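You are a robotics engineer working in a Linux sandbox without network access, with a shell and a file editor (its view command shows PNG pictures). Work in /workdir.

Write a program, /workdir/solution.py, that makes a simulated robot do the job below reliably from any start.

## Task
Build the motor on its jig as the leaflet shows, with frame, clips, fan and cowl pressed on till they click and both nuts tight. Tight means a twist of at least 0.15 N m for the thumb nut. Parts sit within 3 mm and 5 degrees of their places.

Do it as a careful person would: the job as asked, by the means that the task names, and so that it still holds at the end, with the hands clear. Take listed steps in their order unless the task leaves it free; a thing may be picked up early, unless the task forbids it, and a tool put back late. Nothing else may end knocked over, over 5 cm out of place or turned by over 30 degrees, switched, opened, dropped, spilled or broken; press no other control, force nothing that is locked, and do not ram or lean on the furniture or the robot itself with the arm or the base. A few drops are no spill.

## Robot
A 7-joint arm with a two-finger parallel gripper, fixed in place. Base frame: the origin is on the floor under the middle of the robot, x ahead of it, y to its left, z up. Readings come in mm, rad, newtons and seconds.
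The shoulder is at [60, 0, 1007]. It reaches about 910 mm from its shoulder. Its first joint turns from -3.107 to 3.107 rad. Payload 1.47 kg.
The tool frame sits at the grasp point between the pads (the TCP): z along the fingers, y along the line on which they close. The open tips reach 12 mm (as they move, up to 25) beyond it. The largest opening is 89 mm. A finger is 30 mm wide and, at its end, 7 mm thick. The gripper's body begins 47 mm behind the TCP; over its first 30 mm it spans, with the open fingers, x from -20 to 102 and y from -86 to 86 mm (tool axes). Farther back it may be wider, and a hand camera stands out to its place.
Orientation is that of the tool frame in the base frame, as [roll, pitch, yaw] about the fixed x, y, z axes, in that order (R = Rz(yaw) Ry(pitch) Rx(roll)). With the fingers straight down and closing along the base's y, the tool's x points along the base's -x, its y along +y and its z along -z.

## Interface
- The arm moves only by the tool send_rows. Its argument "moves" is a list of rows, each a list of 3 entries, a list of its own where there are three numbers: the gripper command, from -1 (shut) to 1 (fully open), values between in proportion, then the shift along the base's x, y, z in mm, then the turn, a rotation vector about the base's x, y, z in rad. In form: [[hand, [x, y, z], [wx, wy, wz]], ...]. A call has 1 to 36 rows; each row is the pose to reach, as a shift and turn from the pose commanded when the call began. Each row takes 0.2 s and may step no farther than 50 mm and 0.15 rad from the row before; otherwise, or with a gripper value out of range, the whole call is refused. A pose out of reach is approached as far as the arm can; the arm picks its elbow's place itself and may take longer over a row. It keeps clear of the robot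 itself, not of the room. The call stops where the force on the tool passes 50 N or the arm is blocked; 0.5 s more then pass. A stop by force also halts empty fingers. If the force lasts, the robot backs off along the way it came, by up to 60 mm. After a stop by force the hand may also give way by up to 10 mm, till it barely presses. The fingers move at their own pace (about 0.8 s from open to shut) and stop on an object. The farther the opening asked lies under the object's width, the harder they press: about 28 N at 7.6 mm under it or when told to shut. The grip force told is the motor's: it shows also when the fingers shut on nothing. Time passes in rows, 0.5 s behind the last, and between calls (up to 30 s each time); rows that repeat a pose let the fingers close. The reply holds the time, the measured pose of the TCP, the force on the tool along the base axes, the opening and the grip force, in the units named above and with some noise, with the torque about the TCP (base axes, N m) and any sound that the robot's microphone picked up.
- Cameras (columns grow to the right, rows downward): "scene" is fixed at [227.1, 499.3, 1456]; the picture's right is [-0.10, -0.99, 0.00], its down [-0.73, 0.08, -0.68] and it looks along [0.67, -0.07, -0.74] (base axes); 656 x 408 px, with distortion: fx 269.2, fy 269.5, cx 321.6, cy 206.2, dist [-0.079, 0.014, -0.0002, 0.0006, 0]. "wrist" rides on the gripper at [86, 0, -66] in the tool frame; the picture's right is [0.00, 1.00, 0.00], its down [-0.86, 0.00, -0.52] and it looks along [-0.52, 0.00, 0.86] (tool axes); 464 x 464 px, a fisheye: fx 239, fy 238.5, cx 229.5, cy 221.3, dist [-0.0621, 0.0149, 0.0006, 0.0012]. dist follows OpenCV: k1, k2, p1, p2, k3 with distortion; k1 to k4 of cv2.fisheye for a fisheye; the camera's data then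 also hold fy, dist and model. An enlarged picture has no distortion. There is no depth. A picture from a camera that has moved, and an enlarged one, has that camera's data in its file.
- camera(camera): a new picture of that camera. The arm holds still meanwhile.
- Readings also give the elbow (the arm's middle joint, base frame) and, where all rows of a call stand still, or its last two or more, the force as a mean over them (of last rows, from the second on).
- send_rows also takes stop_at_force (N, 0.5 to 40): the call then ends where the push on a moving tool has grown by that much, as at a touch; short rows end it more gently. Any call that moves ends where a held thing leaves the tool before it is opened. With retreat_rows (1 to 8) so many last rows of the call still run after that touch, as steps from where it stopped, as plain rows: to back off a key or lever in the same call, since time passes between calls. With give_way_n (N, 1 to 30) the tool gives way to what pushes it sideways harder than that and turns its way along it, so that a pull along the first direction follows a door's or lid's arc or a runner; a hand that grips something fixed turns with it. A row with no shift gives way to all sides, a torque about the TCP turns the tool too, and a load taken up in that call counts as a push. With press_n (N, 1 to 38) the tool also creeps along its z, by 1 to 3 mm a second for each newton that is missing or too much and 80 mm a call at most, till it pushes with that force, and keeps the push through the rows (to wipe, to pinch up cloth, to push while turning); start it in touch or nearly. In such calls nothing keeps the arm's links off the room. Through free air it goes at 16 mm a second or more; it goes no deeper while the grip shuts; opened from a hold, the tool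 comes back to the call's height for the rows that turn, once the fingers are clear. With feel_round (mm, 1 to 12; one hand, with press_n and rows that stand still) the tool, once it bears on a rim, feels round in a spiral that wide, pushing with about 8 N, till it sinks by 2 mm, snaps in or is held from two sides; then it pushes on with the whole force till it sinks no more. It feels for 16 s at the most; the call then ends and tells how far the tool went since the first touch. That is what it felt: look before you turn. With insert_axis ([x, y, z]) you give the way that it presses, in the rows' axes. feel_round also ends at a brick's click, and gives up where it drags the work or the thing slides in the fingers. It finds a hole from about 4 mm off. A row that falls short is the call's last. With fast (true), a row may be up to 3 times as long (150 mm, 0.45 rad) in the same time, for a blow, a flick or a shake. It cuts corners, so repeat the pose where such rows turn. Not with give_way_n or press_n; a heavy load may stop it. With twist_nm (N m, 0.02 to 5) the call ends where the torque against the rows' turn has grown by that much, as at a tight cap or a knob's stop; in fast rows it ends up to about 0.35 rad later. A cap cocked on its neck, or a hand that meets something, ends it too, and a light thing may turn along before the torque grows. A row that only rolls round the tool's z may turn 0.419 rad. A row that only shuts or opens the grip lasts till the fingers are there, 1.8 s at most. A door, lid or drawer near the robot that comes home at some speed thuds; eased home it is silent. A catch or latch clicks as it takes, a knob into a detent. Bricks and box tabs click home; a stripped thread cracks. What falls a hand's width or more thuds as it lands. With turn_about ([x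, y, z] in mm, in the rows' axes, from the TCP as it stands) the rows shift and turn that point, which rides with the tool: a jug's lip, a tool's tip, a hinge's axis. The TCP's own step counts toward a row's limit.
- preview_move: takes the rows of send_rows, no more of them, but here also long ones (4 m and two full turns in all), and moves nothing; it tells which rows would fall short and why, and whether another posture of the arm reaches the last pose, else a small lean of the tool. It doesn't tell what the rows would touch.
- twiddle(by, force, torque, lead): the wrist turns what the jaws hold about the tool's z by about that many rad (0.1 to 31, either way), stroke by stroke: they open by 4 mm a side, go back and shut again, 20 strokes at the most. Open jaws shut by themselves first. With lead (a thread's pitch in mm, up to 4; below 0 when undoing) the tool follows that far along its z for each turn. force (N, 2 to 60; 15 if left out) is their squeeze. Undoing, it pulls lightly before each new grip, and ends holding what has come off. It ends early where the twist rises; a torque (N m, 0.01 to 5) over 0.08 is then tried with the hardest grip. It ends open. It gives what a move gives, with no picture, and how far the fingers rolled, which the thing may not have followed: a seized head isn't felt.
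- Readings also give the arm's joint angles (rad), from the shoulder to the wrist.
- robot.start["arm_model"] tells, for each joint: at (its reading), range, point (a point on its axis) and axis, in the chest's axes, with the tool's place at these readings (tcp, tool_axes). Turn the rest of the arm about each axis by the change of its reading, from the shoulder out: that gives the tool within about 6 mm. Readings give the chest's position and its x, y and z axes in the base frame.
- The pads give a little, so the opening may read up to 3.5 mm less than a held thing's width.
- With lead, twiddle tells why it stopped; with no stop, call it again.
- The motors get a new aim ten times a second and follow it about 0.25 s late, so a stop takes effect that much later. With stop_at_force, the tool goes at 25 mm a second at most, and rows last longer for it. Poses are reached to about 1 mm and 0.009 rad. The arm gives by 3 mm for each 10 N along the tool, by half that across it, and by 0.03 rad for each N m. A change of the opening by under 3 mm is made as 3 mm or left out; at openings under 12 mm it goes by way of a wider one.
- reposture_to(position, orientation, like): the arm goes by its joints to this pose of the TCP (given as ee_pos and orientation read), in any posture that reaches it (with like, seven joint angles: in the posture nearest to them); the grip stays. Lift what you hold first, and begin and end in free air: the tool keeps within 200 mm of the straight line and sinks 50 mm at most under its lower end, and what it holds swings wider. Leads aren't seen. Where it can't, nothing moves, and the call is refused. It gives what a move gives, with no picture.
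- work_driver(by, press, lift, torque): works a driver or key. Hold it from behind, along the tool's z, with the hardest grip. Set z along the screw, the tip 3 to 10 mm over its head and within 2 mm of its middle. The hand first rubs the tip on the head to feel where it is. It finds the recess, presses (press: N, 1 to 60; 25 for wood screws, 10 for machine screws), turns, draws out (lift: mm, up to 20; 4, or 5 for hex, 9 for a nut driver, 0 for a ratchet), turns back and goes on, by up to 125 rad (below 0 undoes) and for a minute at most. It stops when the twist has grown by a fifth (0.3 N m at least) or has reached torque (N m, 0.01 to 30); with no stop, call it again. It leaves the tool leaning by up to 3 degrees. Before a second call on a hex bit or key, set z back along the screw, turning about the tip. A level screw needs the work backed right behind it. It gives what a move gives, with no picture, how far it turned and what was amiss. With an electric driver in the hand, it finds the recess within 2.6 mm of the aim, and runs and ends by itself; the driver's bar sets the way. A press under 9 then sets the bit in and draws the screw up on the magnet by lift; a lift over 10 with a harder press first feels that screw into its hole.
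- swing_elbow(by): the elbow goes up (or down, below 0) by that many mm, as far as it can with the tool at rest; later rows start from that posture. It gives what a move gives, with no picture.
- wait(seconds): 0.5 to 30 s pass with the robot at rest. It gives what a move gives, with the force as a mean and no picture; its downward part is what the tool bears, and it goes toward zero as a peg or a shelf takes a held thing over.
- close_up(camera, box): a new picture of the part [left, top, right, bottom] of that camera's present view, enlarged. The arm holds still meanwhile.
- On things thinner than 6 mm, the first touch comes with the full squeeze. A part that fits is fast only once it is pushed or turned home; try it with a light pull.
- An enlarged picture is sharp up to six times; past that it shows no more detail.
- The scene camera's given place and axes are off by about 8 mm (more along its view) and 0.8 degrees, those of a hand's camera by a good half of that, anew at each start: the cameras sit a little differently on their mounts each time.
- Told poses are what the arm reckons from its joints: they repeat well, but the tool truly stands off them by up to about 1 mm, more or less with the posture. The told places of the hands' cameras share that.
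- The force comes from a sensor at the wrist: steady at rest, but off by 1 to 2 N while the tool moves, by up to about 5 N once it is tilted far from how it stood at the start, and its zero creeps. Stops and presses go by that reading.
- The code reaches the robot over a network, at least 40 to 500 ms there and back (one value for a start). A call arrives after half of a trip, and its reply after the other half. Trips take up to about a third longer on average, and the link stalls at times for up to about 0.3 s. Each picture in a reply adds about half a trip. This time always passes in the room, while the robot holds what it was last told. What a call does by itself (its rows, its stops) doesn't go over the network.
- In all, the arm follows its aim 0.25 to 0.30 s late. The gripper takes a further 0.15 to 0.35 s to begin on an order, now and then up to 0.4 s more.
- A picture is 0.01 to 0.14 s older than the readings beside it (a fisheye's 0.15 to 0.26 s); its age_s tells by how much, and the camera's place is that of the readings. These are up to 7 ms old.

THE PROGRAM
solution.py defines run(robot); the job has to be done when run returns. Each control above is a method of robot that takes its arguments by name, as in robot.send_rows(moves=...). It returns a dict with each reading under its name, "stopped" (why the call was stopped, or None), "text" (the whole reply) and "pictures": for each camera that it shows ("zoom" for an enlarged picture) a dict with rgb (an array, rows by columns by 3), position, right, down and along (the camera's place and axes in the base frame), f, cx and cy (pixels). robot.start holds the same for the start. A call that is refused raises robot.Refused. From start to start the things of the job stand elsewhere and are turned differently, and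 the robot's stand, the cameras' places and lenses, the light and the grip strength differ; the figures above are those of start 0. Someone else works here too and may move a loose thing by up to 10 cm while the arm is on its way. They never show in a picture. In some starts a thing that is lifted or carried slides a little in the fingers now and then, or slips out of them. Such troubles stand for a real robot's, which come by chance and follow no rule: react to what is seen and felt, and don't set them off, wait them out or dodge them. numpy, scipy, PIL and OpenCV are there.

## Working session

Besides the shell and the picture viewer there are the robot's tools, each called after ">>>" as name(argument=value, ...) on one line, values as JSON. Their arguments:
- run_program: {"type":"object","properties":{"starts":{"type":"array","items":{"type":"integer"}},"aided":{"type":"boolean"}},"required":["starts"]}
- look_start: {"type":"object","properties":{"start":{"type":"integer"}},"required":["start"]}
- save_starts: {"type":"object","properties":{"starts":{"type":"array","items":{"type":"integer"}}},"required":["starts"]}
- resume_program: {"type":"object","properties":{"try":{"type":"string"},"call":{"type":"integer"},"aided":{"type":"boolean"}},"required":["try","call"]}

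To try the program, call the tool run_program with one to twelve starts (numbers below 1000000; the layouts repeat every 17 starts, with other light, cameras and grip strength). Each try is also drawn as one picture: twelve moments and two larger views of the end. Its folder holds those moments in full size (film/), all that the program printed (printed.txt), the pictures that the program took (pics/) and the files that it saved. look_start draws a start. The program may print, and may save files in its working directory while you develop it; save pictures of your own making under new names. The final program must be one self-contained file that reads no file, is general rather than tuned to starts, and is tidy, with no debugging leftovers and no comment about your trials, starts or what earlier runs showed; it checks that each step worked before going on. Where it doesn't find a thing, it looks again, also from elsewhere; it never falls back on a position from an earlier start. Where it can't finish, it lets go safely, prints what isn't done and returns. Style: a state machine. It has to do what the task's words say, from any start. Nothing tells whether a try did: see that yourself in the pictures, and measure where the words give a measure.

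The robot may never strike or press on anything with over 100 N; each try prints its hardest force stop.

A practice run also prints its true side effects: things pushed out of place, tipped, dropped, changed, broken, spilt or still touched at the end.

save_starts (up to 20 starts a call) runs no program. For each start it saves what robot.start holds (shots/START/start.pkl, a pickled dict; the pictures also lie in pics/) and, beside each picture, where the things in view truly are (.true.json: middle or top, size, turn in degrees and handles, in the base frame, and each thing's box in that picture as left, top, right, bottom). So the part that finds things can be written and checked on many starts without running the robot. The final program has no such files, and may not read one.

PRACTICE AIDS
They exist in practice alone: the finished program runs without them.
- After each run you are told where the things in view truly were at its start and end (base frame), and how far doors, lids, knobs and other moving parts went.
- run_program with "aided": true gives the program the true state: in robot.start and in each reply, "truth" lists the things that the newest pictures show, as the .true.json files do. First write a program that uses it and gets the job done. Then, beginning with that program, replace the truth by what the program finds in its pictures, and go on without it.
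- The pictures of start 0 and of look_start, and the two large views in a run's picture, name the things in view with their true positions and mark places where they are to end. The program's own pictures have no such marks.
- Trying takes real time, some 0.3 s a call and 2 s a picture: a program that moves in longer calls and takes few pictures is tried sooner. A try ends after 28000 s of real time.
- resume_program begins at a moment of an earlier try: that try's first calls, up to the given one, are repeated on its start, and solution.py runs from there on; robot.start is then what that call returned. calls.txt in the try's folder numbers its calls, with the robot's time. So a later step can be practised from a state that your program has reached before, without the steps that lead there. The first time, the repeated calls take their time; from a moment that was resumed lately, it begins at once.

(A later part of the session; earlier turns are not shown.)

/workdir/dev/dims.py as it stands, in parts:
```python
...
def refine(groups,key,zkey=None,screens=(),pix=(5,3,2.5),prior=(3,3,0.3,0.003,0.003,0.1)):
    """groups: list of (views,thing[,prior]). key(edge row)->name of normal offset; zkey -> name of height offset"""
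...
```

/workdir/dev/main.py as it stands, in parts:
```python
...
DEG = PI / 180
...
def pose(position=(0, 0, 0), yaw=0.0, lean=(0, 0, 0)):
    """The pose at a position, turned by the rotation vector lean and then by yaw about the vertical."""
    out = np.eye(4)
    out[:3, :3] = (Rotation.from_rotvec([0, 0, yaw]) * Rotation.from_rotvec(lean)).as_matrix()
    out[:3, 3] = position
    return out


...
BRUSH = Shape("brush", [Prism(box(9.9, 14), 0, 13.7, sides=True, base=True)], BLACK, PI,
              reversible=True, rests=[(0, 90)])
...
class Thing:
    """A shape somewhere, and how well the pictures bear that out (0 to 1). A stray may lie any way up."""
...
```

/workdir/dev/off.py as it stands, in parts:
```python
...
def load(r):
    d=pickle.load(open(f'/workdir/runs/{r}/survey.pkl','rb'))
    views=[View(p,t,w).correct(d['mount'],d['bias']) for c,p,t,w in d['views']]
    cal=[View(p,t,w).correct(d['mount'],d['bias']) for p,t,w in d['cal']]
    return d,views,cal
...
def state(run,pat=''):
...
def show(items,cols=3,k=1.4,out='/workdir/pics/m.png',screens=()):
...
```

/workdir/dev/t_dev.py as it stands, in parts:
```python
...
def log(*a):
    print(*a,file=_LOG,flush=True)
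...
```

```bash
cd /workdir && cat dev/t_dev.py; cat dev/lg2.sh dev/ov.sh dev/ed.py dev/off.py dev/dims.py; ls; ls runs* | tail -30
```

```text
# ===== dev harness =====
import pickle, time, json, os, traceback, io
np.set_printoptions(precision=2,suppress=True,linewidth=170)
_SH={k:v for k,v in list(globals().items()) if isinstance(v,Shape)}
class _P(pickle.Pickler):
    def persistent_id(s,o):
        if isinstance(o,Shape): return [k for k,v in _SH.items() if v is o][0]
        if isinstance(o,_Proxy) or isinstance(o,Plan): return 'ROBOT'
    def reducer_override(s,o):
        if type(o).__name__ in ('Thing','Hand','Palette','Job','View','Grasp','DropJob') and not isinstance(o,type):
            return (dict,([('__cls',type(o).__name__.replace('Drop','')),('d',o.__dict__)],))
        return NotImplemented
def _dump(o,f):
    with open(f,'wb') as h: _P(h).dump(o)
def _load(f,robot):
    class U(pickle.Unpickler):
        def persistent_load(s,k): return robot if k=='ROBOT' else _SH[k]
    memo={}
    def fix(o):
        if isinstance(o,dict) and '__cls' in o:
            if id(o) not in memo:
                c=globals()[o['__cls']]; n=c.__new__(c); memo[id(o)]=n
                n.__dict__.update({k:fix(v) for k,v in o['d'].items()})
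            return memo[id(o)]
        if isinstance(o,list): return [fix(x) for x in o]
        if isinstance(o,tuple): return tuple(fix(x) for x in o)
        return o
    root=U(open(f,'rb')).load()
    return fix(root)
_LOG=None
def log(*a):
    print(*a,file=_LOG,flush=True)
class _Proxy:
    def __init__(s,r): s.r=r; s.n=0; s.start=r.start; s.Refused=r.Refused; s.job=None
    def __getattr__(s,name):
        f=getattr(s.r,name)
        def g(**kw):
            s.n+=1
            rep=f(**kw)
            if 'ee_pos' in rep and name not in('camera','close_up'):
                k={a:b for a,b in kw.items() if a not in('moves','like','orientation','position')}
                p=np.array(rep['ee_pos'])
                if s.job and s.job.jig and s.job.palette: p=carry(inverse(s.job.jig.pose),p)
                known=('time_s','ee_pos','orientation','wrist_force','moment','opening','grasp_force','joint angles','elbow','chest','joints allow','mean force')
                extra=[l for l in rep['text'].splitlines() if not l.startswith(known)]
                extra=[l[:17] if l.startswith('stopped in row') and 'as much as was asked' in l else l for l in extra]
                k={a[:4]:b for a,b in k.items()}
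                log(f"   #{s.n} {name if name!='send_rows' else len(kw['moves'])} {k or ''} t{rep['time_s']:.0f} p{p.round(1)} F{np.array(rep['wrist_force'])} w{rep['opening']}",*extra)
            return rep
        return g
_fit=fit; _R=None; _quiet=[False]; _cnt=[0]; _scores=[]
def fit(views,thing,slack,screens=(),pivot=None,reach=1.2):
    r=_fit(views,thing,slack,screens,pivot,reach)
    _scores.append(round(r.score,2))
    if not _quiet[0]:
      job=_R.job
      for v in views:
        _cnt[0]+=1
        im=cv2.resize(v.picture['rgb'][...,::-1],None,fx=1.5,fy=1.5,interpolation=cv2.INTER_CUBIC)
        im=(np.clip(im/np.percentile(im,99.5),0,1)**0.75*255).astype(np.uint8).copy()
        e=v.edges_of(r,screens)
        for p in (v.project(carry(r.pose,e[:,:3])) if len(e) else []): cv2.circle(im,(int((p[0]+.5)*1.5),int((p[1]+.5)*1.5)),1,(0,0,255),-1)
        nm=f"ov/{_R.n:04d}_{_cnt[0]%10}_{r.shape.name.replace(' ','')[:8]}.jpg"; cv2.imwrite(nm,im)
      L=inverse(job.jig.pose)@r.pose
      log(f"   fit {nm[3:-4]} s{r.score:.2f} n{len(e)} J{L[:3,3]} yaw{yaw_of(L)/DEG:.1f} up{L[:2,2]/DEG}")
    return r
_identify=identify
def identify(views,shape,spot,screens):
    q=_quiet[0]; _quiet[0]=True; t=time.time(); n=len(_scores); r=_identify(views,shape,spot,screens); _quiet[0]=False
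    log(f"   identify at {carry(inverse(_R.job.jig.pose),spot)} {time.time()-t:.0f}s",sorted(_scores[n:])[::-1][:8],f'tilt {tilt_of(r.pose)/DEG:.0f} bottom {r.bottom-_R.job.bench:.1f}')
    fit(views,r,[1e-4]*6,screens); _quiet[0]=q
    return r
_seen=Hand.seen
def _seen2(self,picture):
    v=_seen(self,picture)
    if self.robot.job.palette: pickle.dump(dict(picture=picture,tool=v.tool,width=v.width,reading=v.reading,mount=self.mount,bias=self.bias),open(f'views/{self.robot.n:04d}.pkl','wb'))
    return v
Hand.seen=_seen2
class DropJob(Job):
    k=None; armed=False
    @property
    def step(self): return STEPS[self.k or 0]
    @property
    def accounted_for(self): return sum(t.shape is self.step.shape for t in self.loose)>=sum(s.shape is self.step.shape for s in STEPS)
    def choose(self):
        if self.k is None:
            if not self.todo: return None
            self.k=self.todo.pop(0); self.armed=True; self.setbacks=0; self.n0=_R.n
            self.rng=np.random.default_rng(int(abs(self.jig.pose[0,3])*1e4)+self.k+len(self.todo))
        if not self.armed:
            others=[t for t in self.loose[:-1] if t.shape is self.step.shape]
            for t in others: t.score=-9
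        try: return Job.choose(self)
        finally:
            for t in self.loose: t.score=max(t.score,0.8)
    def bring(self):
        hand=self.hand
        if self.armed:
            self.armed=False; r=self.rng
            to=self.jig.pose[:3,3]-hand.position; to[2]=0
            T=shift(*to/np.linalg.norm(to)*r.uniform(10,50))@hand.aim
            T=T@pose(lean=(r.uniform(-.35,.35),r.choice([.4,-.9]) if hand.spare_reach(T)>60 else 0,0))
            self.ferry(shift(z=12)@T); hand.grip(hand.width+25); hand.move(shift(z=60)@hand.aim); hand.move(width=0,rest=4)
            raise Trouble('test drop')
        self.measure_held()
        print(f'OK {self.step.shape.name} calls {self.n0}-{_R.n} setbacks {self.setbacks}')
        self.ferry(shift(z=50)@self.grasp.tool); hand.move(self.grasp.tool,stride=4,rest=1,stop_at_force=5); self.let_go()
        self.loose.append(self.part); self.k=None
        return self.choose
    def withdraw(self):
        print(f'FAILED {self.step.shape.name} calls {self.n0}-{_R.n}: {self.trouble}'); self.hand.grip(self.hand.width+8); self.held=None; self.k=None
        return self.choose
    def survey(self):
        if self.first_sights: self.trouble='not found'; return self.withdraw
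        return Job.survey(self)
def run(robot):
    global _LOG,_R
    _LOG=open('log.txt','w')
    for d in('ov','views','st'): os.makedirs(d,exist_ok=True)
    cfg=json.load(open('/workdir/dev/cfg.json'))
    _R=R=_Proxy(robot)
    if robot.start['time_s']>1:
        job,name,R.n=_load(cfg['state'],R); state=getattr(job,cfg.get('goto') or name)
        print('replay off by',job.hand.position-robot.start['ee_pos']); job.hand.read(robot.start); job.hand.aim=job.hand.pose.copy()
        if os.path.exists('/workdir/dev/hook.py'): exec(open('/workdir/dev/hook.py').read())
    else:
        job=Job(R); state=job.find_jig
    if cfg.get('drops'): job.__class__=DropJob; job.todo=list(cfg['drops'])
    R.job=job; t0=time.time(); last=None
    while state:
        name=state.__name__
        if name in('choose','check','set_down'): _dump((job,name,R.n),f'st/{R.n:04d}_{len(job.built)}_{name}.pkl')
        if len(job.built)>=cfg.get('until',99) and name=='choose': break
        log(f"== {len(job.built)} {job.step.shape.name if len(job.built)<len(STEPS) else ''} {name} call {R.n} real {time.time()-t0:.0f}")
        _quiet[0]=name in('find_jig','calibrate','survey','search')
        sb=job.setbacks; job.trouble_before=job.trouble; job.trouble=''
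        held=None if job.held is None else job.held.copy()
        try: state=job.advance(state) if hasattr(job,'advance') else state()
        except Exception as e:
            log(traceback.format_exc()[-900:]); print('EXC',name,repr(e)); break
        if not job.trouble: job.trouble=job.trouble_before
        else:
            log('!! SETBACK',name,job.trouble); print(f'setback step {len(job.built)} {name} call {R.n}: {job.trouble}')
        if name=='calibrate': log('cal',_scores[-8:])
        if name=='touch_jig': log('jig',job.jig.pose[:3,3],yaw_of(job.jig.pose)/DEG,'mount',job.hand.mount[:3,3],turn_of(job.hand.mount)/DEG)
        if name in('survey',): log(' | '.join(f"{t.shape.name[:7]} {t.score:.2f} {t.middle[:2].round()}" for t in job.loose))
        if name=='choose' and state==job.approach:
            log('   joints',np.array(job.hand.reply['joint angles']))
            g=job.grasp; T=g.tool; log(f"   grasp at {T[:3,3]} wrist {wrist_turn(T)/DEG:.0f} tilt {180-tilt_of(T)/DEG:.0f} room {clearance(T,g.span+12,job.obstacles(job.part)):.0f} cost {g.cost:.0f} span {g.span:.1f}"+('' if g.rest is None else f" TURN to {tilt_of(g.rest)/DEG:.0f} slant {180-tilt_of(g.rest@g.hold)/DEG:.0f} drop {g.drop:.1f}"))
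        if name=='bring' and held is not None and job.held is not None:
            c=(*job.step.grip,job.step.tips+3); log('   slip',carry(job.held,c)-carry(held,c),turn_of(job.held@inverse(held))/DEG)
    print('built',len(job.built),'real',round(time.time()-t0))
#!/bin/bash
# lg2.sh run from to [width]: condensed log between call numbers
cd /workdir; awk -v a=$2 -v b=$3 '{ if (match($0,/call [0-9]+/)) n=substr($0,RSTART+5,RLENGTH-5)+0; else if (match($0,/^   #[0-9]+/)) n=substr($0,5,RLENGTH-4)+0; if(n>=a&&n<=b)print}' runs/$1*/log.txt | grep -v -E "^   #[0-9]+ [0-9]+  t.*w[0-9.]+$|^== .* (approach|pick|release|choose|recover) |joints" | sed -E 's/; the commanded pose is now the measured one//; s/ +/ /g' | cut -c1-${4:-200}
#!/bin/bash
# ov.sh run from to [cols scale]
cd /workdir; f=$(ls runs/$1*/ov/* | awk -F/ -v a=$2 -v b=$3 '{n=substr($NF,1,4)+0; if(n>=a&&n<=b)print}')
python3 dev/mont.py pics/m.png ${4:-4} ${5:-0.55} $f
def sub(p,*pairs):
    p='/workdir/'+p; s=open(p).read()
    for a,b in zip(pairs[::2],pairs[1::2]):
        assert s.count(a)>=1,(p,a[:70])
        s=s.replace(a,b)
    open(p,'w').write(s)
def between(p,a,b,new):
    p='/workdir/'+p; s=open(p).read()
    i=s.index(a); j=s.index(b,i) if b else len(s)
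    open(p,'w').write(s[:i]+new+s[j:])
import sys,pickle,json,glob,time
sys.path.insert(0,'/workdir/dev')
from main import *
np.set_printoptions(precision=2,suppress=True,linewidth=170)
NAMES={'drive end shield':DRIVE_SHIELD,'fan end shield':FAN_SHIELD,'small ball bearing':BEARING,'curved magnet':MAGNET,'small armature':ARMATURE,'brush plate':BRUSH_PLATE,
 'small carbon brush':BRUSH,'spacer sleeve':SLEEVE,'thumb nut':NUT,'brush clip':CLIP,'motor frame':FRAME}
def shape_of(n):
    if n in NAMES: return NAMES[n]
    if 'cowl' in n: return COWL
    if 'fan' in n: return FAN
def truth(s):
    out=[]
    for f in glob.glob(f'/workdir/shots/{s%17}/pics/*.true.json'):
        for t in json.load(open(f))['things']:
            sh=shape_of(t['name'])
            if sh is None: continue
            P=pose((*t['centre'][:2],t['foot_top_z'][0]),t['yaw']*DEG)
            if sh is MAGNET: P=P@shift(y=-17.6)
            if not any(o.shape is sh and gap(o.pose,P)<3 for o in out): out.append(Thing(sh,P))
    return out
def load(r):
    d=pickle.load(open(f'/workdir/runs/{r}/survey.pkl','rb'))
    views=[View(p,t,w).correct(d['mount'],d['bias']) for c,p,t,w in d['views']]
    cal=[View(p,t,w).correct(d['mount'],d['bias']) for p,t,w in d['cal']]
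    return d,views,cal
RUNS=['008_start2','009_start0','009_start7','009_start11','009_start12']
def draw(view,things,k=2):
    im=cv2.resize(view.picture['rgb'][...,::-1],None,fx=k,fy=k,interpolation=cv2.INTER_CUBIC)
    im=np.clip(im*(200/np.percentile(im,99)),0,255).astype(np.uint8).copy()
    for t in things:
        e=view.edges_of(t)
        if len(e)==0: continue
        for p in view.project(carry(t.pose,e[:,:3])):
            cv2.circle(im,(int((p[0]+.5)*k),int((p[1]+.5)*k)),0 if k<2 else 1,(0,0,255),-1)
    return im
def V(run,n):
    f=glob.glob(f'/workdir/runs/{run}*/views/{n:04d}.pkl')[0]
    d=pickle.load(open(f,'rb')); v=View(d['picture'],d['tool'],d['width']).correct(d['mount'],d['bias']); v.reading=d['reading']; v.name=f'{run}:{n}'
    return v
def state(run,pat=''):
    import main
    f=sorted(glob.glob(f'/workdir/runs/{run}*/st/*{pat}*'))[-1]
    class U(pickle.Unpickler):
        def persistent_load(s,k): return None if k=='ROBOT' else getattr(main,k)
    memo={}
    def fix(o):
        if isinstance(o,dict) and '__cls' in o:
            if id(o) not in memo:
                c=getattr(main,o['__cls']); n=c.__new__(c); memo[id(o)]=n
                n.__dict__.update({k:fix(v) for k,v in o['d'].items()})
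            return memo[id(o)]
        if isinstance(o,list): return [fix(x) for x in o]
        if isinstance(o,tuple): return tuple(fix(x) for x in o)
        return o
    return fix(U(open(f,'rb')).load())[0]
def show(items,cols=3,k=1.4,out='/workdir/pics/m.png',screens=()):
    ims=[]
    for it in items:
        v,things=it if isinstance(it,tuple) else (it,[])
        im=cv2.resize(v.picture['rgb'][...,::-1],None,fx=k,fy=k,interpolation=cv2.INTER_CUBIC)
        im=(np.clip(im/np.percentile(im,99.5),0,1)**0.7*255).astype(np.uint8).copy()
        for t in things:
            if isinstance(t,Thing):
                e=v.edges_of(t,screens); pts=carry(t.pose,e[:,:3]) if len(e) else []
            else: pts=t
            for p in (v.project(pts) if len(pts) else []): cv2.circle(im,(int((p[0]+.5)*k),int((p[1]+.5)*k)),1,(0,0,255),-1)
        cv2.putText(im,v.name,(3,14),0,0.5,(0,255,255),1); ims.append(im)
    while len(ims)%cols: ims.append(0*ims[0])
    cv2.imwrite(out,np.vstack([np.hstack(ims[i:i+cols]) for i in range(0,len(ims),cols)]))
from circ import *
def refine(groups,key,zkey=None,screens=(),pix=(5,3,2.5),prior=(3,3,0.3,0.003,0.003,0.1)):
    """groups: list of (views,thing[,prior]). key(edge row)->name of normal offset; zkey -> name of height offset"""
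    shape=groups[0][1].shape; par={}; ch=[np.zeros(6) for g in groups]
    base=[]
    for gi,g in enumerate(groups):
        for v in g[0]:
            e=v.edges_of(g[1],screens)
            n=np.zeros((len(e),3)); lev=e[:,5]==0
            n[lev,0]=e[lev,4]; n[lev,1]=-e[lev,3]
            for i in np.flatnonzero(~lev):
                p=min(shape.prisms,key=lambda p:abs(p.outline(e[i,:1],e[i,1:2])[0])+(9 if not p.foot<=e[i,2]<=p.top else 0)); n[i,:2]=normals(p.outline,e[i:i+1,:2])[0]
            ks=[key(r,m) for r,m in zip(e,n)]; zs=[zkey(r) if zkey and r[5]==0 else None for r in e]
            for k in ks+zs:
                if k: par.setdefault(k,0.0)
            base.append((gi,v,e,n,ks,zs))
    names=list(par); x=np.zeros(len(names)+6*len(groups))
    idx=lambda ks:np.array([names.index(k) if k else -1 for k in ks])
    base=[(gi,v,e,n,idx(ks),idx(zs)) for gi,v,e,n,ks,zs in base]
    def geo(x,b):
        gi,v,e,n,ki,zi=b; p=np.r_[x[:len(names)],0]; c=x[len(names)+6*gi:][:6]*np.array(groups[gi][2] if len(groups[gi])>2 else prior)
        E=e.copy(); E[:,:3]+=n*p[ki][:,None]; E[:,2]+=p[zi]
        return groups[gi][1].pose@pose(c[:3],lean=c[3:]),E
    for px in pix:
        tr=[b[1].trace(*geo(x,b),px) for b in base]
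        def f(x): return np.concatenate([b[1].misfit(*geo(x,b),t) for b,t in zip(base,tr)]+[x[:len(names)]*0.5,x[len(names):]*1.5])
        x=least_squares(f,x,loss='soft_l1',f_scale=0.5).x
    print({k:round(float(v),2) for k,v in zip(names,x)},'rms',np.median(abs(f(x))).round(2))
    return [(b[1],[carry(geo(x,b)[0],geo(x,b)[1][:,:3])]) for b in base],[geo(x,b)[0] for b in base]
__pycache__
dev
pics
runs
shots
solution.py
src
src_021
start0
009_start0
009_start11
009_start12
009_start7
010_start0
011_start0
012_start0
013_start0
014_start0
015_start0
016_start0
017_start0
018_start0
019_start0
020_start0
020_start1
020_start3
020_start5
021_start2
021_start3
021_start4
021_start5
021_start6
021_start7
021_start8
021_start9
022_start1
022_start9
023_start1
023_start9
```

```bash
cd /workdir && cat runs/023_start9/printed.txt | cut -c1-150; cat runs/023_start1/printed.txt | cut -c1-150; grep -n "nut" runs/023_start*/log.txt | cut -c1-170 | head -60
```

```text
setback step 0 bring call 53: test drop
OK sleeve calls 44-68 setbacks 1
setback step 0 bring call 83: test drop
OK clip calls 72-116 setbacks 2
setback step 0 bring call 126: the brush was lost or held up on the way
OK brush calls 120-129 setbacks 1
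setback step 0 bring call 145: test drop
OK magnet calls 133-190 setbacks 2
setback step 0 bring call 203: test drop
OK thumb nut calls 194-217 setbacks 1
setback step 0 bring call 230: test drop
setback step 0 approach call 253: the arm was held up on its way
OK sleeve calls 221-280 setbacks 4
setback step 0 bring call 292: the clip was lost or held up on the way
OK clip calls 284-295 setbacks 1
setback step 0 bring call 310: test drop
setback step 0 approach call 334: the brush is not where it was
OK brush calls 299-348 setbacks 3
setback step 0 bring call 362: test drop
setback step 0 survey call 416: not found
FAILED magnet calls 352-416: 
built 0 real 556
setback step 0 bring call 51: the sleeve was lost or held up on the way
OK sleeve calls 44-54 setbacks 1
setback step 0 bring call 70: test drop
setback step 0 search call 73: the arm was held up on its way
setback step 0 search call 75: the arm was held up on its way
setback step 0 approach call 126: the clip is not where it was
OK clip calls 58-170 setbacks 9
setback step 0 bring call 184: test drop
OK brush calls 174-221 setbacks 2
setback step 0 approach call 226: the arm was held up on its way
setback step 0 search call 228: the arm was held up on its way
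setback step 0 search call 230: the arm was held up on its way
setback step 0 search call 232: the arm was held up on its way
setback step 0 search call 234: the arm was held up on its way
setback step 0 search call 236: the arm was held up on its way
setback step 0 search call 238: the arm was held up on its way
setback step 0 search call 240: the arm was held up on its way
setback step 0 search call 242: the arm was held up on its way
setback step 0 search call 244: the arm was held up on its way
setback step 0 search call 246: the arm was held up on its way
FAILED magnet calls 225-246: 
setback step 0 approach call 248: the arm was held up on its way
setback step 0 search call 250: the arm was held up on its way
setback step 0 search call 252: the arm was held up on its way
setback step 0 search call 254: the arm was held up on its way
setback step 0 search call 256: the arm was held up on its way
setback step 0 search call 258: the arm was held up on its way
setback step 0 search call 260: the arm was held up on its way
setback step 0 search call 262: the arm was held up on its way
setback step 0 search call 264: the arm was held up on its way
setback step 0 search call 266: the arm was held up on its way
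setback step 0 search call 268: the arm was held up on its way
FAILED thumb nut calls 247-268: 
setback step 0 approach call 270: the arm was held up on its way
setback step 0 search call 272: the arm was held up on its way
setback step 0 search call 274: the arm was held up on its way
setback step 0 search call 276: the arm was held up on its way
setback step 0 search call 278: the arm was held up on its way
setback step 0 search call 280: the arm was held up on its way
setback step 0 search call 282: the arm was held up on its way
setback step 0 search call 284: the arm was held up on its way
setback step 0 search call 286: the arm was held up on its way
setback step 0 search call 288: the arm was held up on its way
setback step 0 search call 290: the arm was held up on its way
FAILED sleeve calls 269-290: 
setback step 0 approach call 292: the arm was held up on its way
setback step 0 search call 294: the arm was held up on its way
setback step 0 search call 296: the arm was held up on its way
setback step 0 search call 298: the arm was held up on its way
setback step 0 search call 300: the arm was held up on its way
setback step 0 search call 302: the arm was held up on its way
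setback step 0 search call 304: the arm was held up on its way
setback step 0 search call 306: the arm was held up on its way
setback step 0 search call 308: the arm was held up on its way
setback step 0 search call 310: the arm was held up on its way
setback step 0 search call 312: the arm was held up on its way
FAILED clip calls 291-312: 
setback step 0 approach call 314: the arm was held up on its way
setback step 0 search call 330: the arm was held up on its way
setback step 0 bring call 353: test drop
OK brush calls 313-367 setbacks 3
setback step 0 bring call 379: the magnet was lost or held up on the way
OK magnet calls 371-382 setbacks 1
built 0 real 449
runs/023_start1/log.txt:366:== 0 thumb nut approach call 247 real 368
runs/023_start1/log.txt:369:== 0 thumb nut recover call 248 real 369
runs/023_start1/log.txt:371:== 0 thumb nut search call 249 real 370
runs/023_start1/log.txt:374:== 0 thumb nut recover call 250 real 370
runs/023_start1/log.txt:376:== 0 thumb nut search call 251 real 370
runs/023_start1/log.txt:379:== 0 thumb nut recover call 252 real 370
runs/023_start1/log.txt:381:== 0 thumb nut search call 253 real 371
runs/023_start1/log.txt:384:== 0 thumb nut recover call 254 real 371
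runs/023_start1/log.txt:386:== 0 thumb nut search call 255 real 371
runs/023_start1/log.txt:389:== 0 thumb nut recover call 256 real 372
runs/023_start1/log.txt:391:== 0 thumb nut search call 257 real 372
runs/023_start1/log.txt:394:== 0 thumb nut recover call 258 real 372
runs/023_start1/log.txt:396:== 0 thumb nut search call 259 real 372
runs/023_start1/log.txt:399:== 0 thumb nut recover call 260 real 373
runs/023_start1/log.txt:401:== 0 thumb nut search call 261 real 373
runs/023_start1/log.txt:404:== 0 thumb nut recover call 262 real 373
runs/023_start1/log.txt:406:== 0 thumb nut search call 263 real 374
runs/023_start1/log.txt:409:== 0 thumb nut recover call 264 real 374
runs/023_start1/log.txt:411:== 0 thumb nut search call 265 real 374
runs/023_start1/log.txt:414:== 0 thumb nut recover call 266 real 375
runs/023_start1/log.txt:416:== 0 thumb nut search call 267 real 375
runs/023_start1/log.txt:419:== 0 thumb nut withdraw call 268 real 375
runs/023_start9/log.txt:253:== 0 thumb nut approach call 194 real 263
runs/023_start9/log.txt:255:   fit 0196_4_thumbnut s1.00 n93 J[250.21 -82.74 -34.03] yaw44.8 up[-0.01 -0.01]
runs/023_start9/log.txt:256:== 0 thumb nut pick call 196 real 265
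runs/023_start9/log.txt:260:== 0 thumb nut bring call 199 real 268
runs/023_start9/log.txt:267:== 0 thumb nut recover call 203 real 271
runs/023_start9/log.txt:270:== 0 thumb nut search call 205 real 272
runs/023_start9/log.txt:275:   fit 0211_6_thumbnut s0.53 n229 J[196.4  -17.86 -37.89] yaw45.6 up[ 1.29 -0.69]
runs/023_start9/log.txt:276:== 0 thumb nut choose call 211 real 277
runs/023_start9/log.txt:279:== 0 thumb nut approach call 211 real 281
runs/023_start9/log.txt:281:   fit 0213_7_thumbnut s0.62 n93 J[196.87 -17.45 -37.9 ] yaw60.6 up[0.01 0.03]
runs/023_start9/log.txt:282:== 0 thumb nut pick call 213 real 283
runs/023_start9/log.txt:286:== 0 thumb nut bring call 216 real 285
runs/023_start9/log.txt:287:   fit 0217_8_thumbnut s0.59 n92 J[196.67 -17.78 -24.5 ] yaw60.6 up[-0.01 -0.06]
runs/023_start9/log.txt:288:   fit 0217_9_thumbnut s0.60 n92 J[196.55 -17.99 -24.64] yaw60.6 up[0.14 0.18]
```

```bash
cd /workdir && dev/lg2.sh 023_start1 73 130 190
```

```text
 #73 21 t170 p[ 98.6 -59. 268.9] F[-0.5 1. 1.1] w88.9 out of reach, approached as far as the arm can: row 7 (row 7: the arm is stretched; short by 1.0 mm and 0.105 rad)
!! SETBACK search the arm was held up on its way
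== 0 clip search call 74 real 90
 #75 17 t173 p[ 93.8 -66.5 268. ] F[-0.4 1.1 1.2] w88.9 out of reach, approached as far as the arm can: row 4 (row 4: the arm is stretched; short by 3.0 mm and 0.105 rad)
!! SETBACK search the arm was held up on its way
== 0 clip search call 76 real 91
 identify at [150.97 -85.22 -34. ] 2s [0.65, 0.64, 0.63, 0.63, 0.62, 0.54, 0.54, 0.54] tilt 178 bottom -0.2
 fit 0082_6_clip s0.62 n214 J[149.92 -85.33 -17. ] yaw143.5 up[-0.66 -1.68]
 grasp at [641.07 75.79 768.38] wrist -89 tilt 15 room 9 cost 77 span 13.1 TURN to 90 slant 75 drop 0.0
 fit 0084_7_clip s0.97 n155 J[149.71 -84.71 -17. ] yaw143.3 up[-0.64 -0.78]
 #87 8 {'stop': 6} t211 p[160.5 -92.2 -5.2] F[0.2 0.2 0.6] w25.1
== 0 clip set_down call 89 real 118
 fit 0092_8_clip s0.78 n115 J[-349.41 -51.22 -12.46] yaw-128.8 up[57. 5.8]
 fit 0092_9_clip s0.84 n116 J[-348.74 -51.25 -13.85] yaw-118.7 up[56.98 5.96]
 #94 5 {'stop': 4} t231 p[-362.9 -52.5 -11.3] F[-0.7 -0.2 2.4] w13.3
 grasp at [303.96 469.42 768.53] wrist 78 tilt 20 room 8 cost 93 span 13.1 TURN to 90 slant 20 drop 0.0
 fit 0099_0_clip s0.91 n202 J[-350.79 -51.86 -24.71] yaw-147.0 up[56.92 6.57]
 #102 8 {'stop': 6} t267 p[-356.3 -52.8 -4.8] F[-0.1 -0.1 0.2] w25.8
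== 0 clip set_down call 104 real 154
 fit 0106_1_clip s0.94 n134 J[-368.85 -51.26 -12.04] yaw-160.6 up[56.67 8.37]
 #108 5 {'stop': 4} t275 p[-377.1 -52. -4.7] F[-0.3 -0.2 0.5] w12.9 stopped in row 5:
 grasp at [296.68 477.56 767.91] wrist -101 tilt 15 room 2 cost 77 span 13.1 TURN to 0 slant 75 drop 18.5
 fit 0113_2_clip s0.98 n143 J[-373.43 -51.44 -24.95] yaw-1.5 up[56.75 7.84]
 #116 9 {'stop': 6} t306 p[-371. -51. -5.5] F[-0.3 0.4 0.8] w25.8
== 0 clip set_down call 118 real 177
 fit 0120_3_clip s0.99 n105 J[-379.69 -50.09 -3.37] yaw9.9 up[0.64 0.45]
 #122 5 {'stop': 4} t317 p[-399.2 -53.5 -12.3] F[-1.7 -1.4 3.2] w12.9
 grasp at [290.23 489.6 768.33] wrist -10 tilt 0 room 14 cost 1 span 19.0
 fit 0126_4_clip s0.00 n71 J[-371.5 -49.96 -34. ] yaw6.8 up[0. 0.]
!! SETBACK approach the clip is not where it was
== 0 clip search call 127 real 200
```

```bash
cd /workdir && grep -h -A1 "identify" runs/02[23]*/log.txt | cut -c1-150; grep -n "identify" runs/02[23]*/log.txt | cut -c1-30; python3 - <<'E'
import json,glob
t=json.load(open(glob.glob('/workdir/shots/0/pics/*wrist*.true.json')[0]))
s=set()
for f in glob.glob('/workdir/shots/0/pics/*.true.json'):
  for x in json.load(open(f))['things']:
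    if x['name'] not in s: s.add(x['name']); print({k:v for k,v in x.items() if k not in('box','pixel_box')})
E
```

```text
   identify at [150.97 -85.22 -34.  ] 2s [0.65, 0.64, 0.63, 0.63, 0.62, 0.54, 0.54, 0.54] tilt 178 bottom -0.2
   fit 0082_6_clip s0.62 n214 J[149.92 -85.33 -17.  ] yaw143.5 up[-0.66 -1.68]
--
   identify at [-419.2    -4.42  -34.  ] 2s [0.73, 0.73, 0.73, 0.73, 0.71, 0.49, 0.49, 0.47] tilt 90 bottom -0.1
   fit 0133_6_clip s0.73 n155 J[-424.94   -6.14  -24.5 ] yaw-52.6 up[56.4  10.09]
--
   identify at [ 136.29 -107.61  -34.  ] 1s [0.76, 0.72, 0.72, 0.66, 0.65, 0.65, 0.65, 0.62] tilt 87 bottom 0.3
   fit 0192_6_brush s0.72 n117 J[ 143.3  -110.18  -28.51] yaw131.5 up[-56.63   8.08]
--
   identify at [-299.51 -122.11  -34.  ] 1s [0.27, 0.27, 0.26, 0.23, 0.21, 0.19, 0.19, 0.19] tilt 90 bottom 4.4
   fit 0321_5_brush s0.26 n114 J[-292.35 -129.96  -24.66] yaw147.4 up[-54.06 -18.97]
--
   identify at [-312.24 -126.33  -34.  ] 1s [0.32, 0.32, 0.22, 0.21, 0.21, 0.19, 0.19, 0.18] tilt 70 bottom -9.9
   fit 0325_7_brush s0.32 n88 J[-311.96 -124.2   -36.47] yaw-124.3 up[-48.93  22.8 ]
--
   identify at [-286.77 -117.89  -34.  ] 1s [0.27, 0.27, 0.27, 0.27, 0.27, 0.24, 0.23, 0.21] tilt 27 bottom -3.5
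   fit 0329_9_brush s0.27 n109 J[-275.1  -117.07  -34.15] yaw126.2 up[-22.61 -12.33]
--
   identify at [-297.39 -122.11  -34.  ] 1s [0.26, 0.26, 0.22, 0.17, 0.17, 0.16, 0.16, 0.16] tilt 90 bottom -6.4
   fit 0337_1_brush s0.26 n101 J[-290.46 -135.65  -34.44] yaw105.2 up[-55.02 -15.98]
--
   identify at [-310.12 -126.33  -34.  ] 1s [0.6, 0.6, 0.58, 0.58, 0.58, 0.57, 0.53, 0.52] tilt 89 bottom 9.3
   fit 0341_3_brush s0.58 n36 J[-308.58 -121.41  -19.78] yaw164.6 up[-56.95   6.28]
--
   identify at [ -43.01 -133.82  -34.  ] 1s [0.75, 0.74, 0.74, 0.74, 0.74, 0.73, 0.72, 0.43] tilt 1 bottom 0.2
   fit 0361_6_brush s0.73 n106 J[ -38.26 -134.    -33.73] yaw128.7 up[-0.69 -0.31]
--
   identify at [ 206.13 -175.76  -34.  ] 1s [0.76, 0.76, 0.76, 0.33, 0.32, 0.29, 0.28, 0.28] tilt 2 bottom -0.7
   fit 0061_3_sleeve s0.76 n173 J[ 203.68 -174.3   -34.53] yaw39.9 up[-1.37  0.61]
--
   identify at [209.43 -20.77 -34.  ] 2s [0.87, 0.85, 0.85, 0.85, 0.84, 0.83, 0.74, 0.56] tilt 90 bottom -3.0
   fit 0091_8_clip s0.84 n223 J[204.42 -29.27 -27.33] yaw172.1 up[13.32 55.73]
--
   identify at [-333.23 -119.28  -34.  ] 2s [0.45, 0.45, 0.41, 0.4, 0.4, 0.24, 0.24, 0.24] tilt 90 bottom -0.7
   fit 0153_1_magnet s0.41 n216 J[-327.57  -94.26  -10.25] yaw163.3 up[-16.44 -54.89]
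--
   identify at [-316.14  -83.28  -34.  ] 3s [0.22, 0.22, 0.21, 0.2, 0.19, 0.18, 0.18, 0.17] tilt 20 bottom -8.0
   fit 0157_3_magnet s0.22 n223 J[-333.86 -105.23  -33.63] yaw-22.2 up[18.09  8.35]
--
   identify at [-325.94 -158.55  -34.  ] 2s [0.12, 0.12, 0.11, 0.1, 0.09, 0.08, 0.08, 0.07] tilt 9 bottom 2.3
   fit 0161_5_magnet s0.12 n307 J[-334.4  -129.95  -33.39] yaw158.7 up[3.6  8.42]
--
   identify at [-326.03 -137.62  -34.  ] 2s [0.51, 0.51, 0.5, 0.47, 0.47, 0.46, 0.46, 0.25] tilt 90 bottom -0.2
   fit 0171_7_magnet s0.50 n217 J[-327.31  -94.08   -9.62] yaw163.2 up[-16.52 -54.86]
--
   identify at [197.77 -17.55 -34.  ] 1s [0.53, 0.51, 0.48, 0.36, 0.34, 0.29, 0.27, 0.26] tilt 1 bottom -4.2
   fit 0211_6_thumbnut s0.53 n229 J[196.4  -17.86 -37.89] yaw45.6 up[ 1.29 -0.69]
--
   identify at [ 341.88 -131.96  -34.  ] 1s [0.54, 0.53, 0.46, 0.42, 0.39, 0.39, 0.36, 0.32] tilt 92 bottom -1.0
   fit 0238_2_sleeve s0.54 n172 J[ 333.28 -138.82  -26.8 ] yaw124.8 up[47.31 32.24]
--
   identify at [ 338.71 -128.77  -34.  ] 1s [0.69, 0.61, 0.54, 0.51, 0.41, 0.41, 0.4, 0.35] tilt 93 bottom -1.1
   fit 0260_6_sleeve s0.69 n173 J[ 330.85 -126.35  -26.84] yaw67.2 up[ 53.04 -21.51]
--
   identify at [162.86   9.08 -34.  ] 1s [0.71, 0.71, 0.71, 0.64, 0.64, 0.63, 0.63, 0.57] tilt 90 bottom -0.3
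   fit 0318_6_brush s0.71 n117 J[162.52   0.93 -28.62] yaw0.7 up[-0.99 57.29]
--
   identify at [ 457.39 -160.99  -34.  ] 1s [0.78, 0.77, 0.76, 0.74, 0.74, 0.73, 0.71, 0.66] tilt 2 bottom -1.2
   fit 0341_2_brush s0.77 n114 J[ 455.73 -161.83  -34.95] yaw96.7 up[-2.28 -0.35]
--
   identify at [-306.42  -31.34  -34.  ] 2s [0.42, 0.39, 0.38, 0.38, 0.38, 0.34, 0.32, 0.25] tilt 91 bottom 0.9
   fit 0370_7_magnet s0.42 n249 J[-317.99  -57.96   -7.85] yaw-20.3 up[19.92 53.71]
--
   identify at [-289.32    4.67  -34.  ] 2s [0.22, 0.21, 0.2, 0.18, 0.18, 0.17, 0.17, 0.16] tilt 7 bottom -18.6
   fit 0374_9_magnet s0.21 n261 J[-295.    -12.78  -52.36] yaw7.7 up[-4.18 -6.19]
--
   identify at [-327.74  -65.2   -34.  ] 2s [0.26, 0.19, 0.18, 0.17, 0.14, 0.11, 0.1, 0.1] tilt 9 bottom 5.0
   fit 0378_1_magnet s0.18 n244 J[-312.94  -40.08  -27.13] yaw120.6 up[-1.19  9.09]
--
   identify at [-313.06    5.95  -34.  ] 3s [0.24, 0.24, 0.23, 0.22, 0.21, 0.21, 0.19, 0.18] tilt 75 bottom -10.8
   fit 0384_3_magnet s0.25 n218 J[-313.62   17.77  -21.4 ] yaw-175.1 up[  0.05 -55.47]
--
   identify at [-274.3   -19.49  -34.  ] 2s [0.22, 0.22, 0.22, 0.19, 0.18, 0.16, 0.16, 0.15] tilt 94 bottom -1.1
   fit 0390_5_magnet s0.22 n216 J[-320.85  -14.23   -7.38] yaw-111.2 up[ 53.57 -20.  ]
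--
   identify at [-320.16  -44.01  -34.  ] 2s [0.49, 0.47, 0.47, 0.43, 0.43, 0.42, 0.41, 0.26] tilt 90 bottom -0.6
   fit 0400_7_magnet s0.49 n216 J[-299.71   -7.55   -9.86] yaw159.5 up[-20.08 -53.66]
--
   identify at [-279.86  -46.27  -34.  ] 2s [0.21, 0.21, 0.21, 0.19, 0.15, 0.15, 0.15, 0.15] tilt 17 bottom -6.5
   fit 0404_9_magnet s0.21 n259 J[-312.64  -29.33  -33.33] yaw-85.1 up[17.05 -1.14]
runs/023_start1/log.txt:93:   
runs/023_start1/log.txt:169:  
runs/023_start1/log.txt:256:  
runs/023_start1/log.txt:549:  
runs/023_start1/log.txt:553:  
runs/023_start1/log.txt:557:  
runs/023_start1/log.txt:567:  
runs/023_start1/log.txt:571:  
runs/023_start1/log.txt:600:  
runs/023_start9/log.txt:56:   
runs/023_start9/log.txt:101:  
runs/023_start9/log.txt:196:  
runs/023_start9/log.txt:200:  
runs/023_start9/log.txt:204:  
runs/023_start9/log.txt:211:  
runs/023_start9/log.txt:274:  
runs/023_start9/log.txt:317:  
runs/023_start9/log.txt:351:  
runs/023_start9/log.txt:440:  
runs/023_start9/log.txt:476:  
runs/023_start9/log.txt:520:  
runs/023_start9/log.txt:524:  
runs/023_start9/log.txt:528:  
runs/023_start9/log.txt:533:  
runs/023_start9/log.txt:538:  
runs/023_start9/log.txt:545:  
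runs/023_start9/log.txt:549:  
{'name': 'drive end shield', 'centre': [334.0, 317.0, 752.0], 'size': [108.0, 58.0, 24.0], 'yaw': -24.0, 'tilt': 0, 'foot_top_z': [740.0, 764.0]}
{'name': 'small ball bearing', 'centre': [765.0, 197.0, 762.0], 'size': [26.0, 26.0, 8.0], 'yaw': -45.0, 'tilt': 0, 'foot_top_z': [758.0, 766.0]}
{'name': 'curved magnet', 'centre': [297.0, 513.0, 767.0], 'size': [41.0, 14.0, 54.0], 'yaw': -61.0, 'tilt': 0, 'foot_top_z': [740.0, 794.0]}
{'name': 'small armature', 'centre': [400.0, 520.0, 821.0], 'size': [35.0, 35.0, 146.0], 'yaw': -45.0, 'tilt': 0, 'foot_top_z': [748.0, 894.0]}
{'name': 'brush plate', 'centre': [861.0, 101.0, 764.0], 'size': [108.0, 58.0, 11.0], 'yaw': -45.0, 'tilt': 0, 'foot_top_z': [758.0, 769.0]}
{'name': 'small carbon brush', 'centre': [577.0, 80.0, 747.0], 'size': [10.0, 15.0, 14.0], 'yaw': -69.0, 'tilt': 0, 'foot_top_z': [740.0, 754.0]}
{'name': 'spacer sleeve', 'centre': [763.0, -39.0, 750.0], 'size': [15.0, 15.0, 20.0], 'yaw': -66.0, 'tilt': 0, 'foot_top_z': [740.0, 760.0]}
{'name': 'fan end shield', 'centre': [433.0, 361.0, 748.0], 'size': [108.0, 58.0, 16.0], 'yaw': -45.0, 'tilt': 0, 'foot_top_z': [740.0, 756.0]}
{'name': 'motor frame', 'centre': [506.0, 427.0, 795.0], 'size': [106.0, 58.0, 110.0], 'yaw': -19.0, 'tilt': 0, 'foot_top_z': [740.0, 850.0]}
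{'name': 'brush clip', 'centre': [508.0, 115.0, 748.0], 'size': [19.0, 13.0, 17.0], 'yaw': -36.0, 'tilt': 0, 'foot_top_z': [740.0, 757.0]}
{'name': 'thumb nut', 'centre': [695.0, -2.0, 747.0], 'size': [23.0, 23.0, 15.0], 'yaw': -30.0, 'tilt': 0, 'foot_top_z': [740.0, 755.0]}
```

```bash
cd /workdir && grep -h "fit .*_brush s" runs/021*/log.txt | head -30 | cut -c1-130; grep -l "_brush s" runs/021*/log.txt; cat dev/circ.py | head -40
```

```text
   fit 0181_1_brush s0.92 n115 J[  76.84 -161.66  -33.77] yaw3.7 up[ 0.01 -0.06]
   fit 0188_2_brush s1.00 n37 J[ -0.93 -28.5  134.02] yaw-1.0 up[-0.04 -1.19]
   fit 0200_5_brush s0.72 n93 J[ 0.26 17.42 75.52] yaw-0.4 up[-2.62 -0.13]
   fit 0202_6_brush s0.87 n100 J[ 205.11 -136.08  -33.67] yaw156.7 up[-0.01 -0.04]
   fit 0210_7_brush s0.83 n63 J[ -0.7  -63.67 133.81] yaw179.8 up[ 0.05 -0.27]
   fit 0210_8_brush s0.84 n63 J[ -0.68 -63.64 133.83] yaw179.9 up[-0.11 -0.39]
   fit 0221_1_brush s0.75 n85 J[ -0.01 -19.71  75.04] yaw179.2 up[-1.09  0.1 ]
   fit 0188_3_brush s0.85 n109 J[ 123.99 -159.59  -33.66] yaw32.3 up[ 0.05 -0.02]
   fit 0195_4_brush s0.97 n37 J[  0.22 -25.8  134.38] yaw-0.1 up[-0.01 -1.54]
   fit 0206_7_brush s0.77 n65 J[ 0.95 18.73 75.65] yaw-1.2 up[-0.55  0.77]
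   fit 0208_8_brush s0.94 n102 J[144.24 -60.6  -33.5 ] yaw-162.8 up[ 0.02 -0.06]
   fit 0215_9_brush s0.98 n59 J[ -0.22 -63.17 134.99] yaw-179.9 up[ 0.15 -0.42]
   fit 0227_2_brush s0.82 n85 J[  0.26 -18.23  76.14] yaw178.6 up[-2.33  0.38]
   fit 0188_2_brush s0.93 n108 J[  33.9  -167.71  -33.84] yaw2.5 up[ 0.03 -0.07]
   fit 0193_3_brush s1.00 n45 J[  0.99 -26.93 133.86] yaw0.9 up[-0.12 -0.9 ]
   fit 0207_6_brush s0.74 n113 J[ 0.57 18.11 75.48] yaw1.5 up[-1.43 -0.98]
   fit 0209_7_brush s0.92 n115 J[  63.46 -182.6   -33.8 ] yaw-175.6 up[-0.12 -0.05]
   fit 0216_8_brush s0.98 n64 J[  2.15 -62.59 134.12] yaw-178.8 up[-0.54 -0.69]
   fit 0227_1_brush s0.67 n65 J[  1.46 -18.74  74.82] yaw-179.0 up[-0.06  0.24]
   fit 0186_1_brush s0.93 n115 J[ 131.01 -163.71  -33.83] yaw-1.8 up[-0.03 -0.07]
   fit 0193_2_brush s0.95 n37 J[  0.06 -26.54 133.98] yaw-0.6 up[ 0.14 -1.5 ]
   fit 0206_5_brush s0.73 n101 J[-0.34 17.81 74.93] yaw-0.3 up[-0.99  0.06]
   fit 0208_6_brush s0.91 n116 J[   9.38 -139.42  -33.81] yaw141.2 up[ 0.   -0.05]
   fit 0216_7_brush s0.88 n64 J[ -0.61 -61.87 133.65] yaw179.2 up[-0.23 -0.23]
   fit 0230_0_brush s0.86 n96 J[  0.51 -17.97  75.39] yaw179.5 up[-1.02 -2.99]
   fit 0179_1_brush s0.90 n115 J[ 185.45 -150.62  -33.49] yaw-5.1 up[-0.03 -0.06]
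   fit 0186_2_brush s1.00 n38 J[ -1.   -26.37 134.76] yaw-1.1 up[-0.05 -0.61]
   fit 0198_5_brush s0.74 n101 J[ 1.16 17.85 76.21] yaw-1.9 up[-1.24 -0.18]
   fit 0200_6_brush s0.94 n101 J[  50.63 -147.06  -33.59] yaw163.7 up[-0.01 -0.07]
   fit 0208_7_brush s0.83 n63 J[  0.64 -61.76 133.97] yaw178.9 up[-0.5   0.17]
runs/021_start3/log.txt
runs/021_start5/log.txt
runs/021_start6/log.txt
runs/021_start7/log.txt
runs/021_start8/log.txt
runs/021_start9/log.txt
from off import *
def circle(r,z,n=90):
    a=np.linspace(0,2*PI,n,endpoint=False); return np.c_[r*np.cos(a),r*np.sin(a),z+0*a,-np.sin(a),np.cos(a),0*a]
def hough(views,frame,rs,zs,shape=None):
    out=np.zeros((len(zs),len(rs)))
    for v in views:
        c,s=edge_directions(v.image,0.8,np.ones(v.image.shape[:2],bool))
        for i,z in enumerate(zs):
            E=np.stack([circle(r,z,60) for r in rs]); P=carry(frame,E[...,:3]); px=v.project(P); run=v.project(P+0.1*E[...,3:]@frame[:3,:3].T)-px
            d=2*np.arctan2(run[...,1],run[...,0])+PI; g=px.astype(np.float32)
            m=cv2.remap(c,g[...,0],g[...,1],1)*np.cos(d)+cv2.remap(s,g[...,0],g[...,1],1)*np.sin(d)
            out[i]+=m.mean(1)/len(views)
    return out
def peaks(H,rs,zs,n=20):
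    H=H.copy(); o=[]
    for _ in range(n):
        i,j=np.unravel_index(H.argmax(),H.shape); o.append((round(zs[i],1),round(rs[j],2),round(H[i,j],2)))
        H[np.ix_(abs(zs-zs[i])<1.6,abs(rs-rs[j])<0.45)]=-1
    return sorted(o)
```

```bash
cd /workdir/dev && cat > x8.py <<'E'
from dims import *
import re
def logged(run,n):
    job=state(run)
    for l in open(glob.glob(f'/workdir/runs/{run}*/log.txt')[0]):
        m=re.match(r'\s+fit (\d+)_\d_\w+ s\S+ n\d+ J\[(.*?)\] yaw(\S+)',l)
        if m and int(m[1])==n: return job,job.jig.pose@pose([float(x) for x in m[2].split()],float(m[3])*DEG)
gs=[]
for run,ns in (('021_start3',(181,202)),('021_start5',(188,208)),('021_start6',(188,209)),('021_start7',(186,208)),('021_start8',(179,200))):
    for n in ns:
        job,P=logged(run,n); P[2,3]=job.bench; gs.append(([V(run,n)],Thing(BRUSH,P),(3,3,0.15,0.003,0.003,0.1)))
key=lambda r,m:('x' if abs(m[0])>0.9 else 'y' if abs(m[1])>0.9 else None) if r[5]==0 and r[2]>5 else (('xb' if abs(m[0])>0.9 else 'yb') if r[5]==0 else None)
its,_=refine(gs,key,lambda r:'top' if r[2]>5 else None)
show(its[:6],3,1.2)
E
python3 x8.py
```

```text
{'x': -0.01, 'y': -0.11, 'xb': 0.03, 'yb': 0.12, 'top': 0.1} rms 0.15
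```

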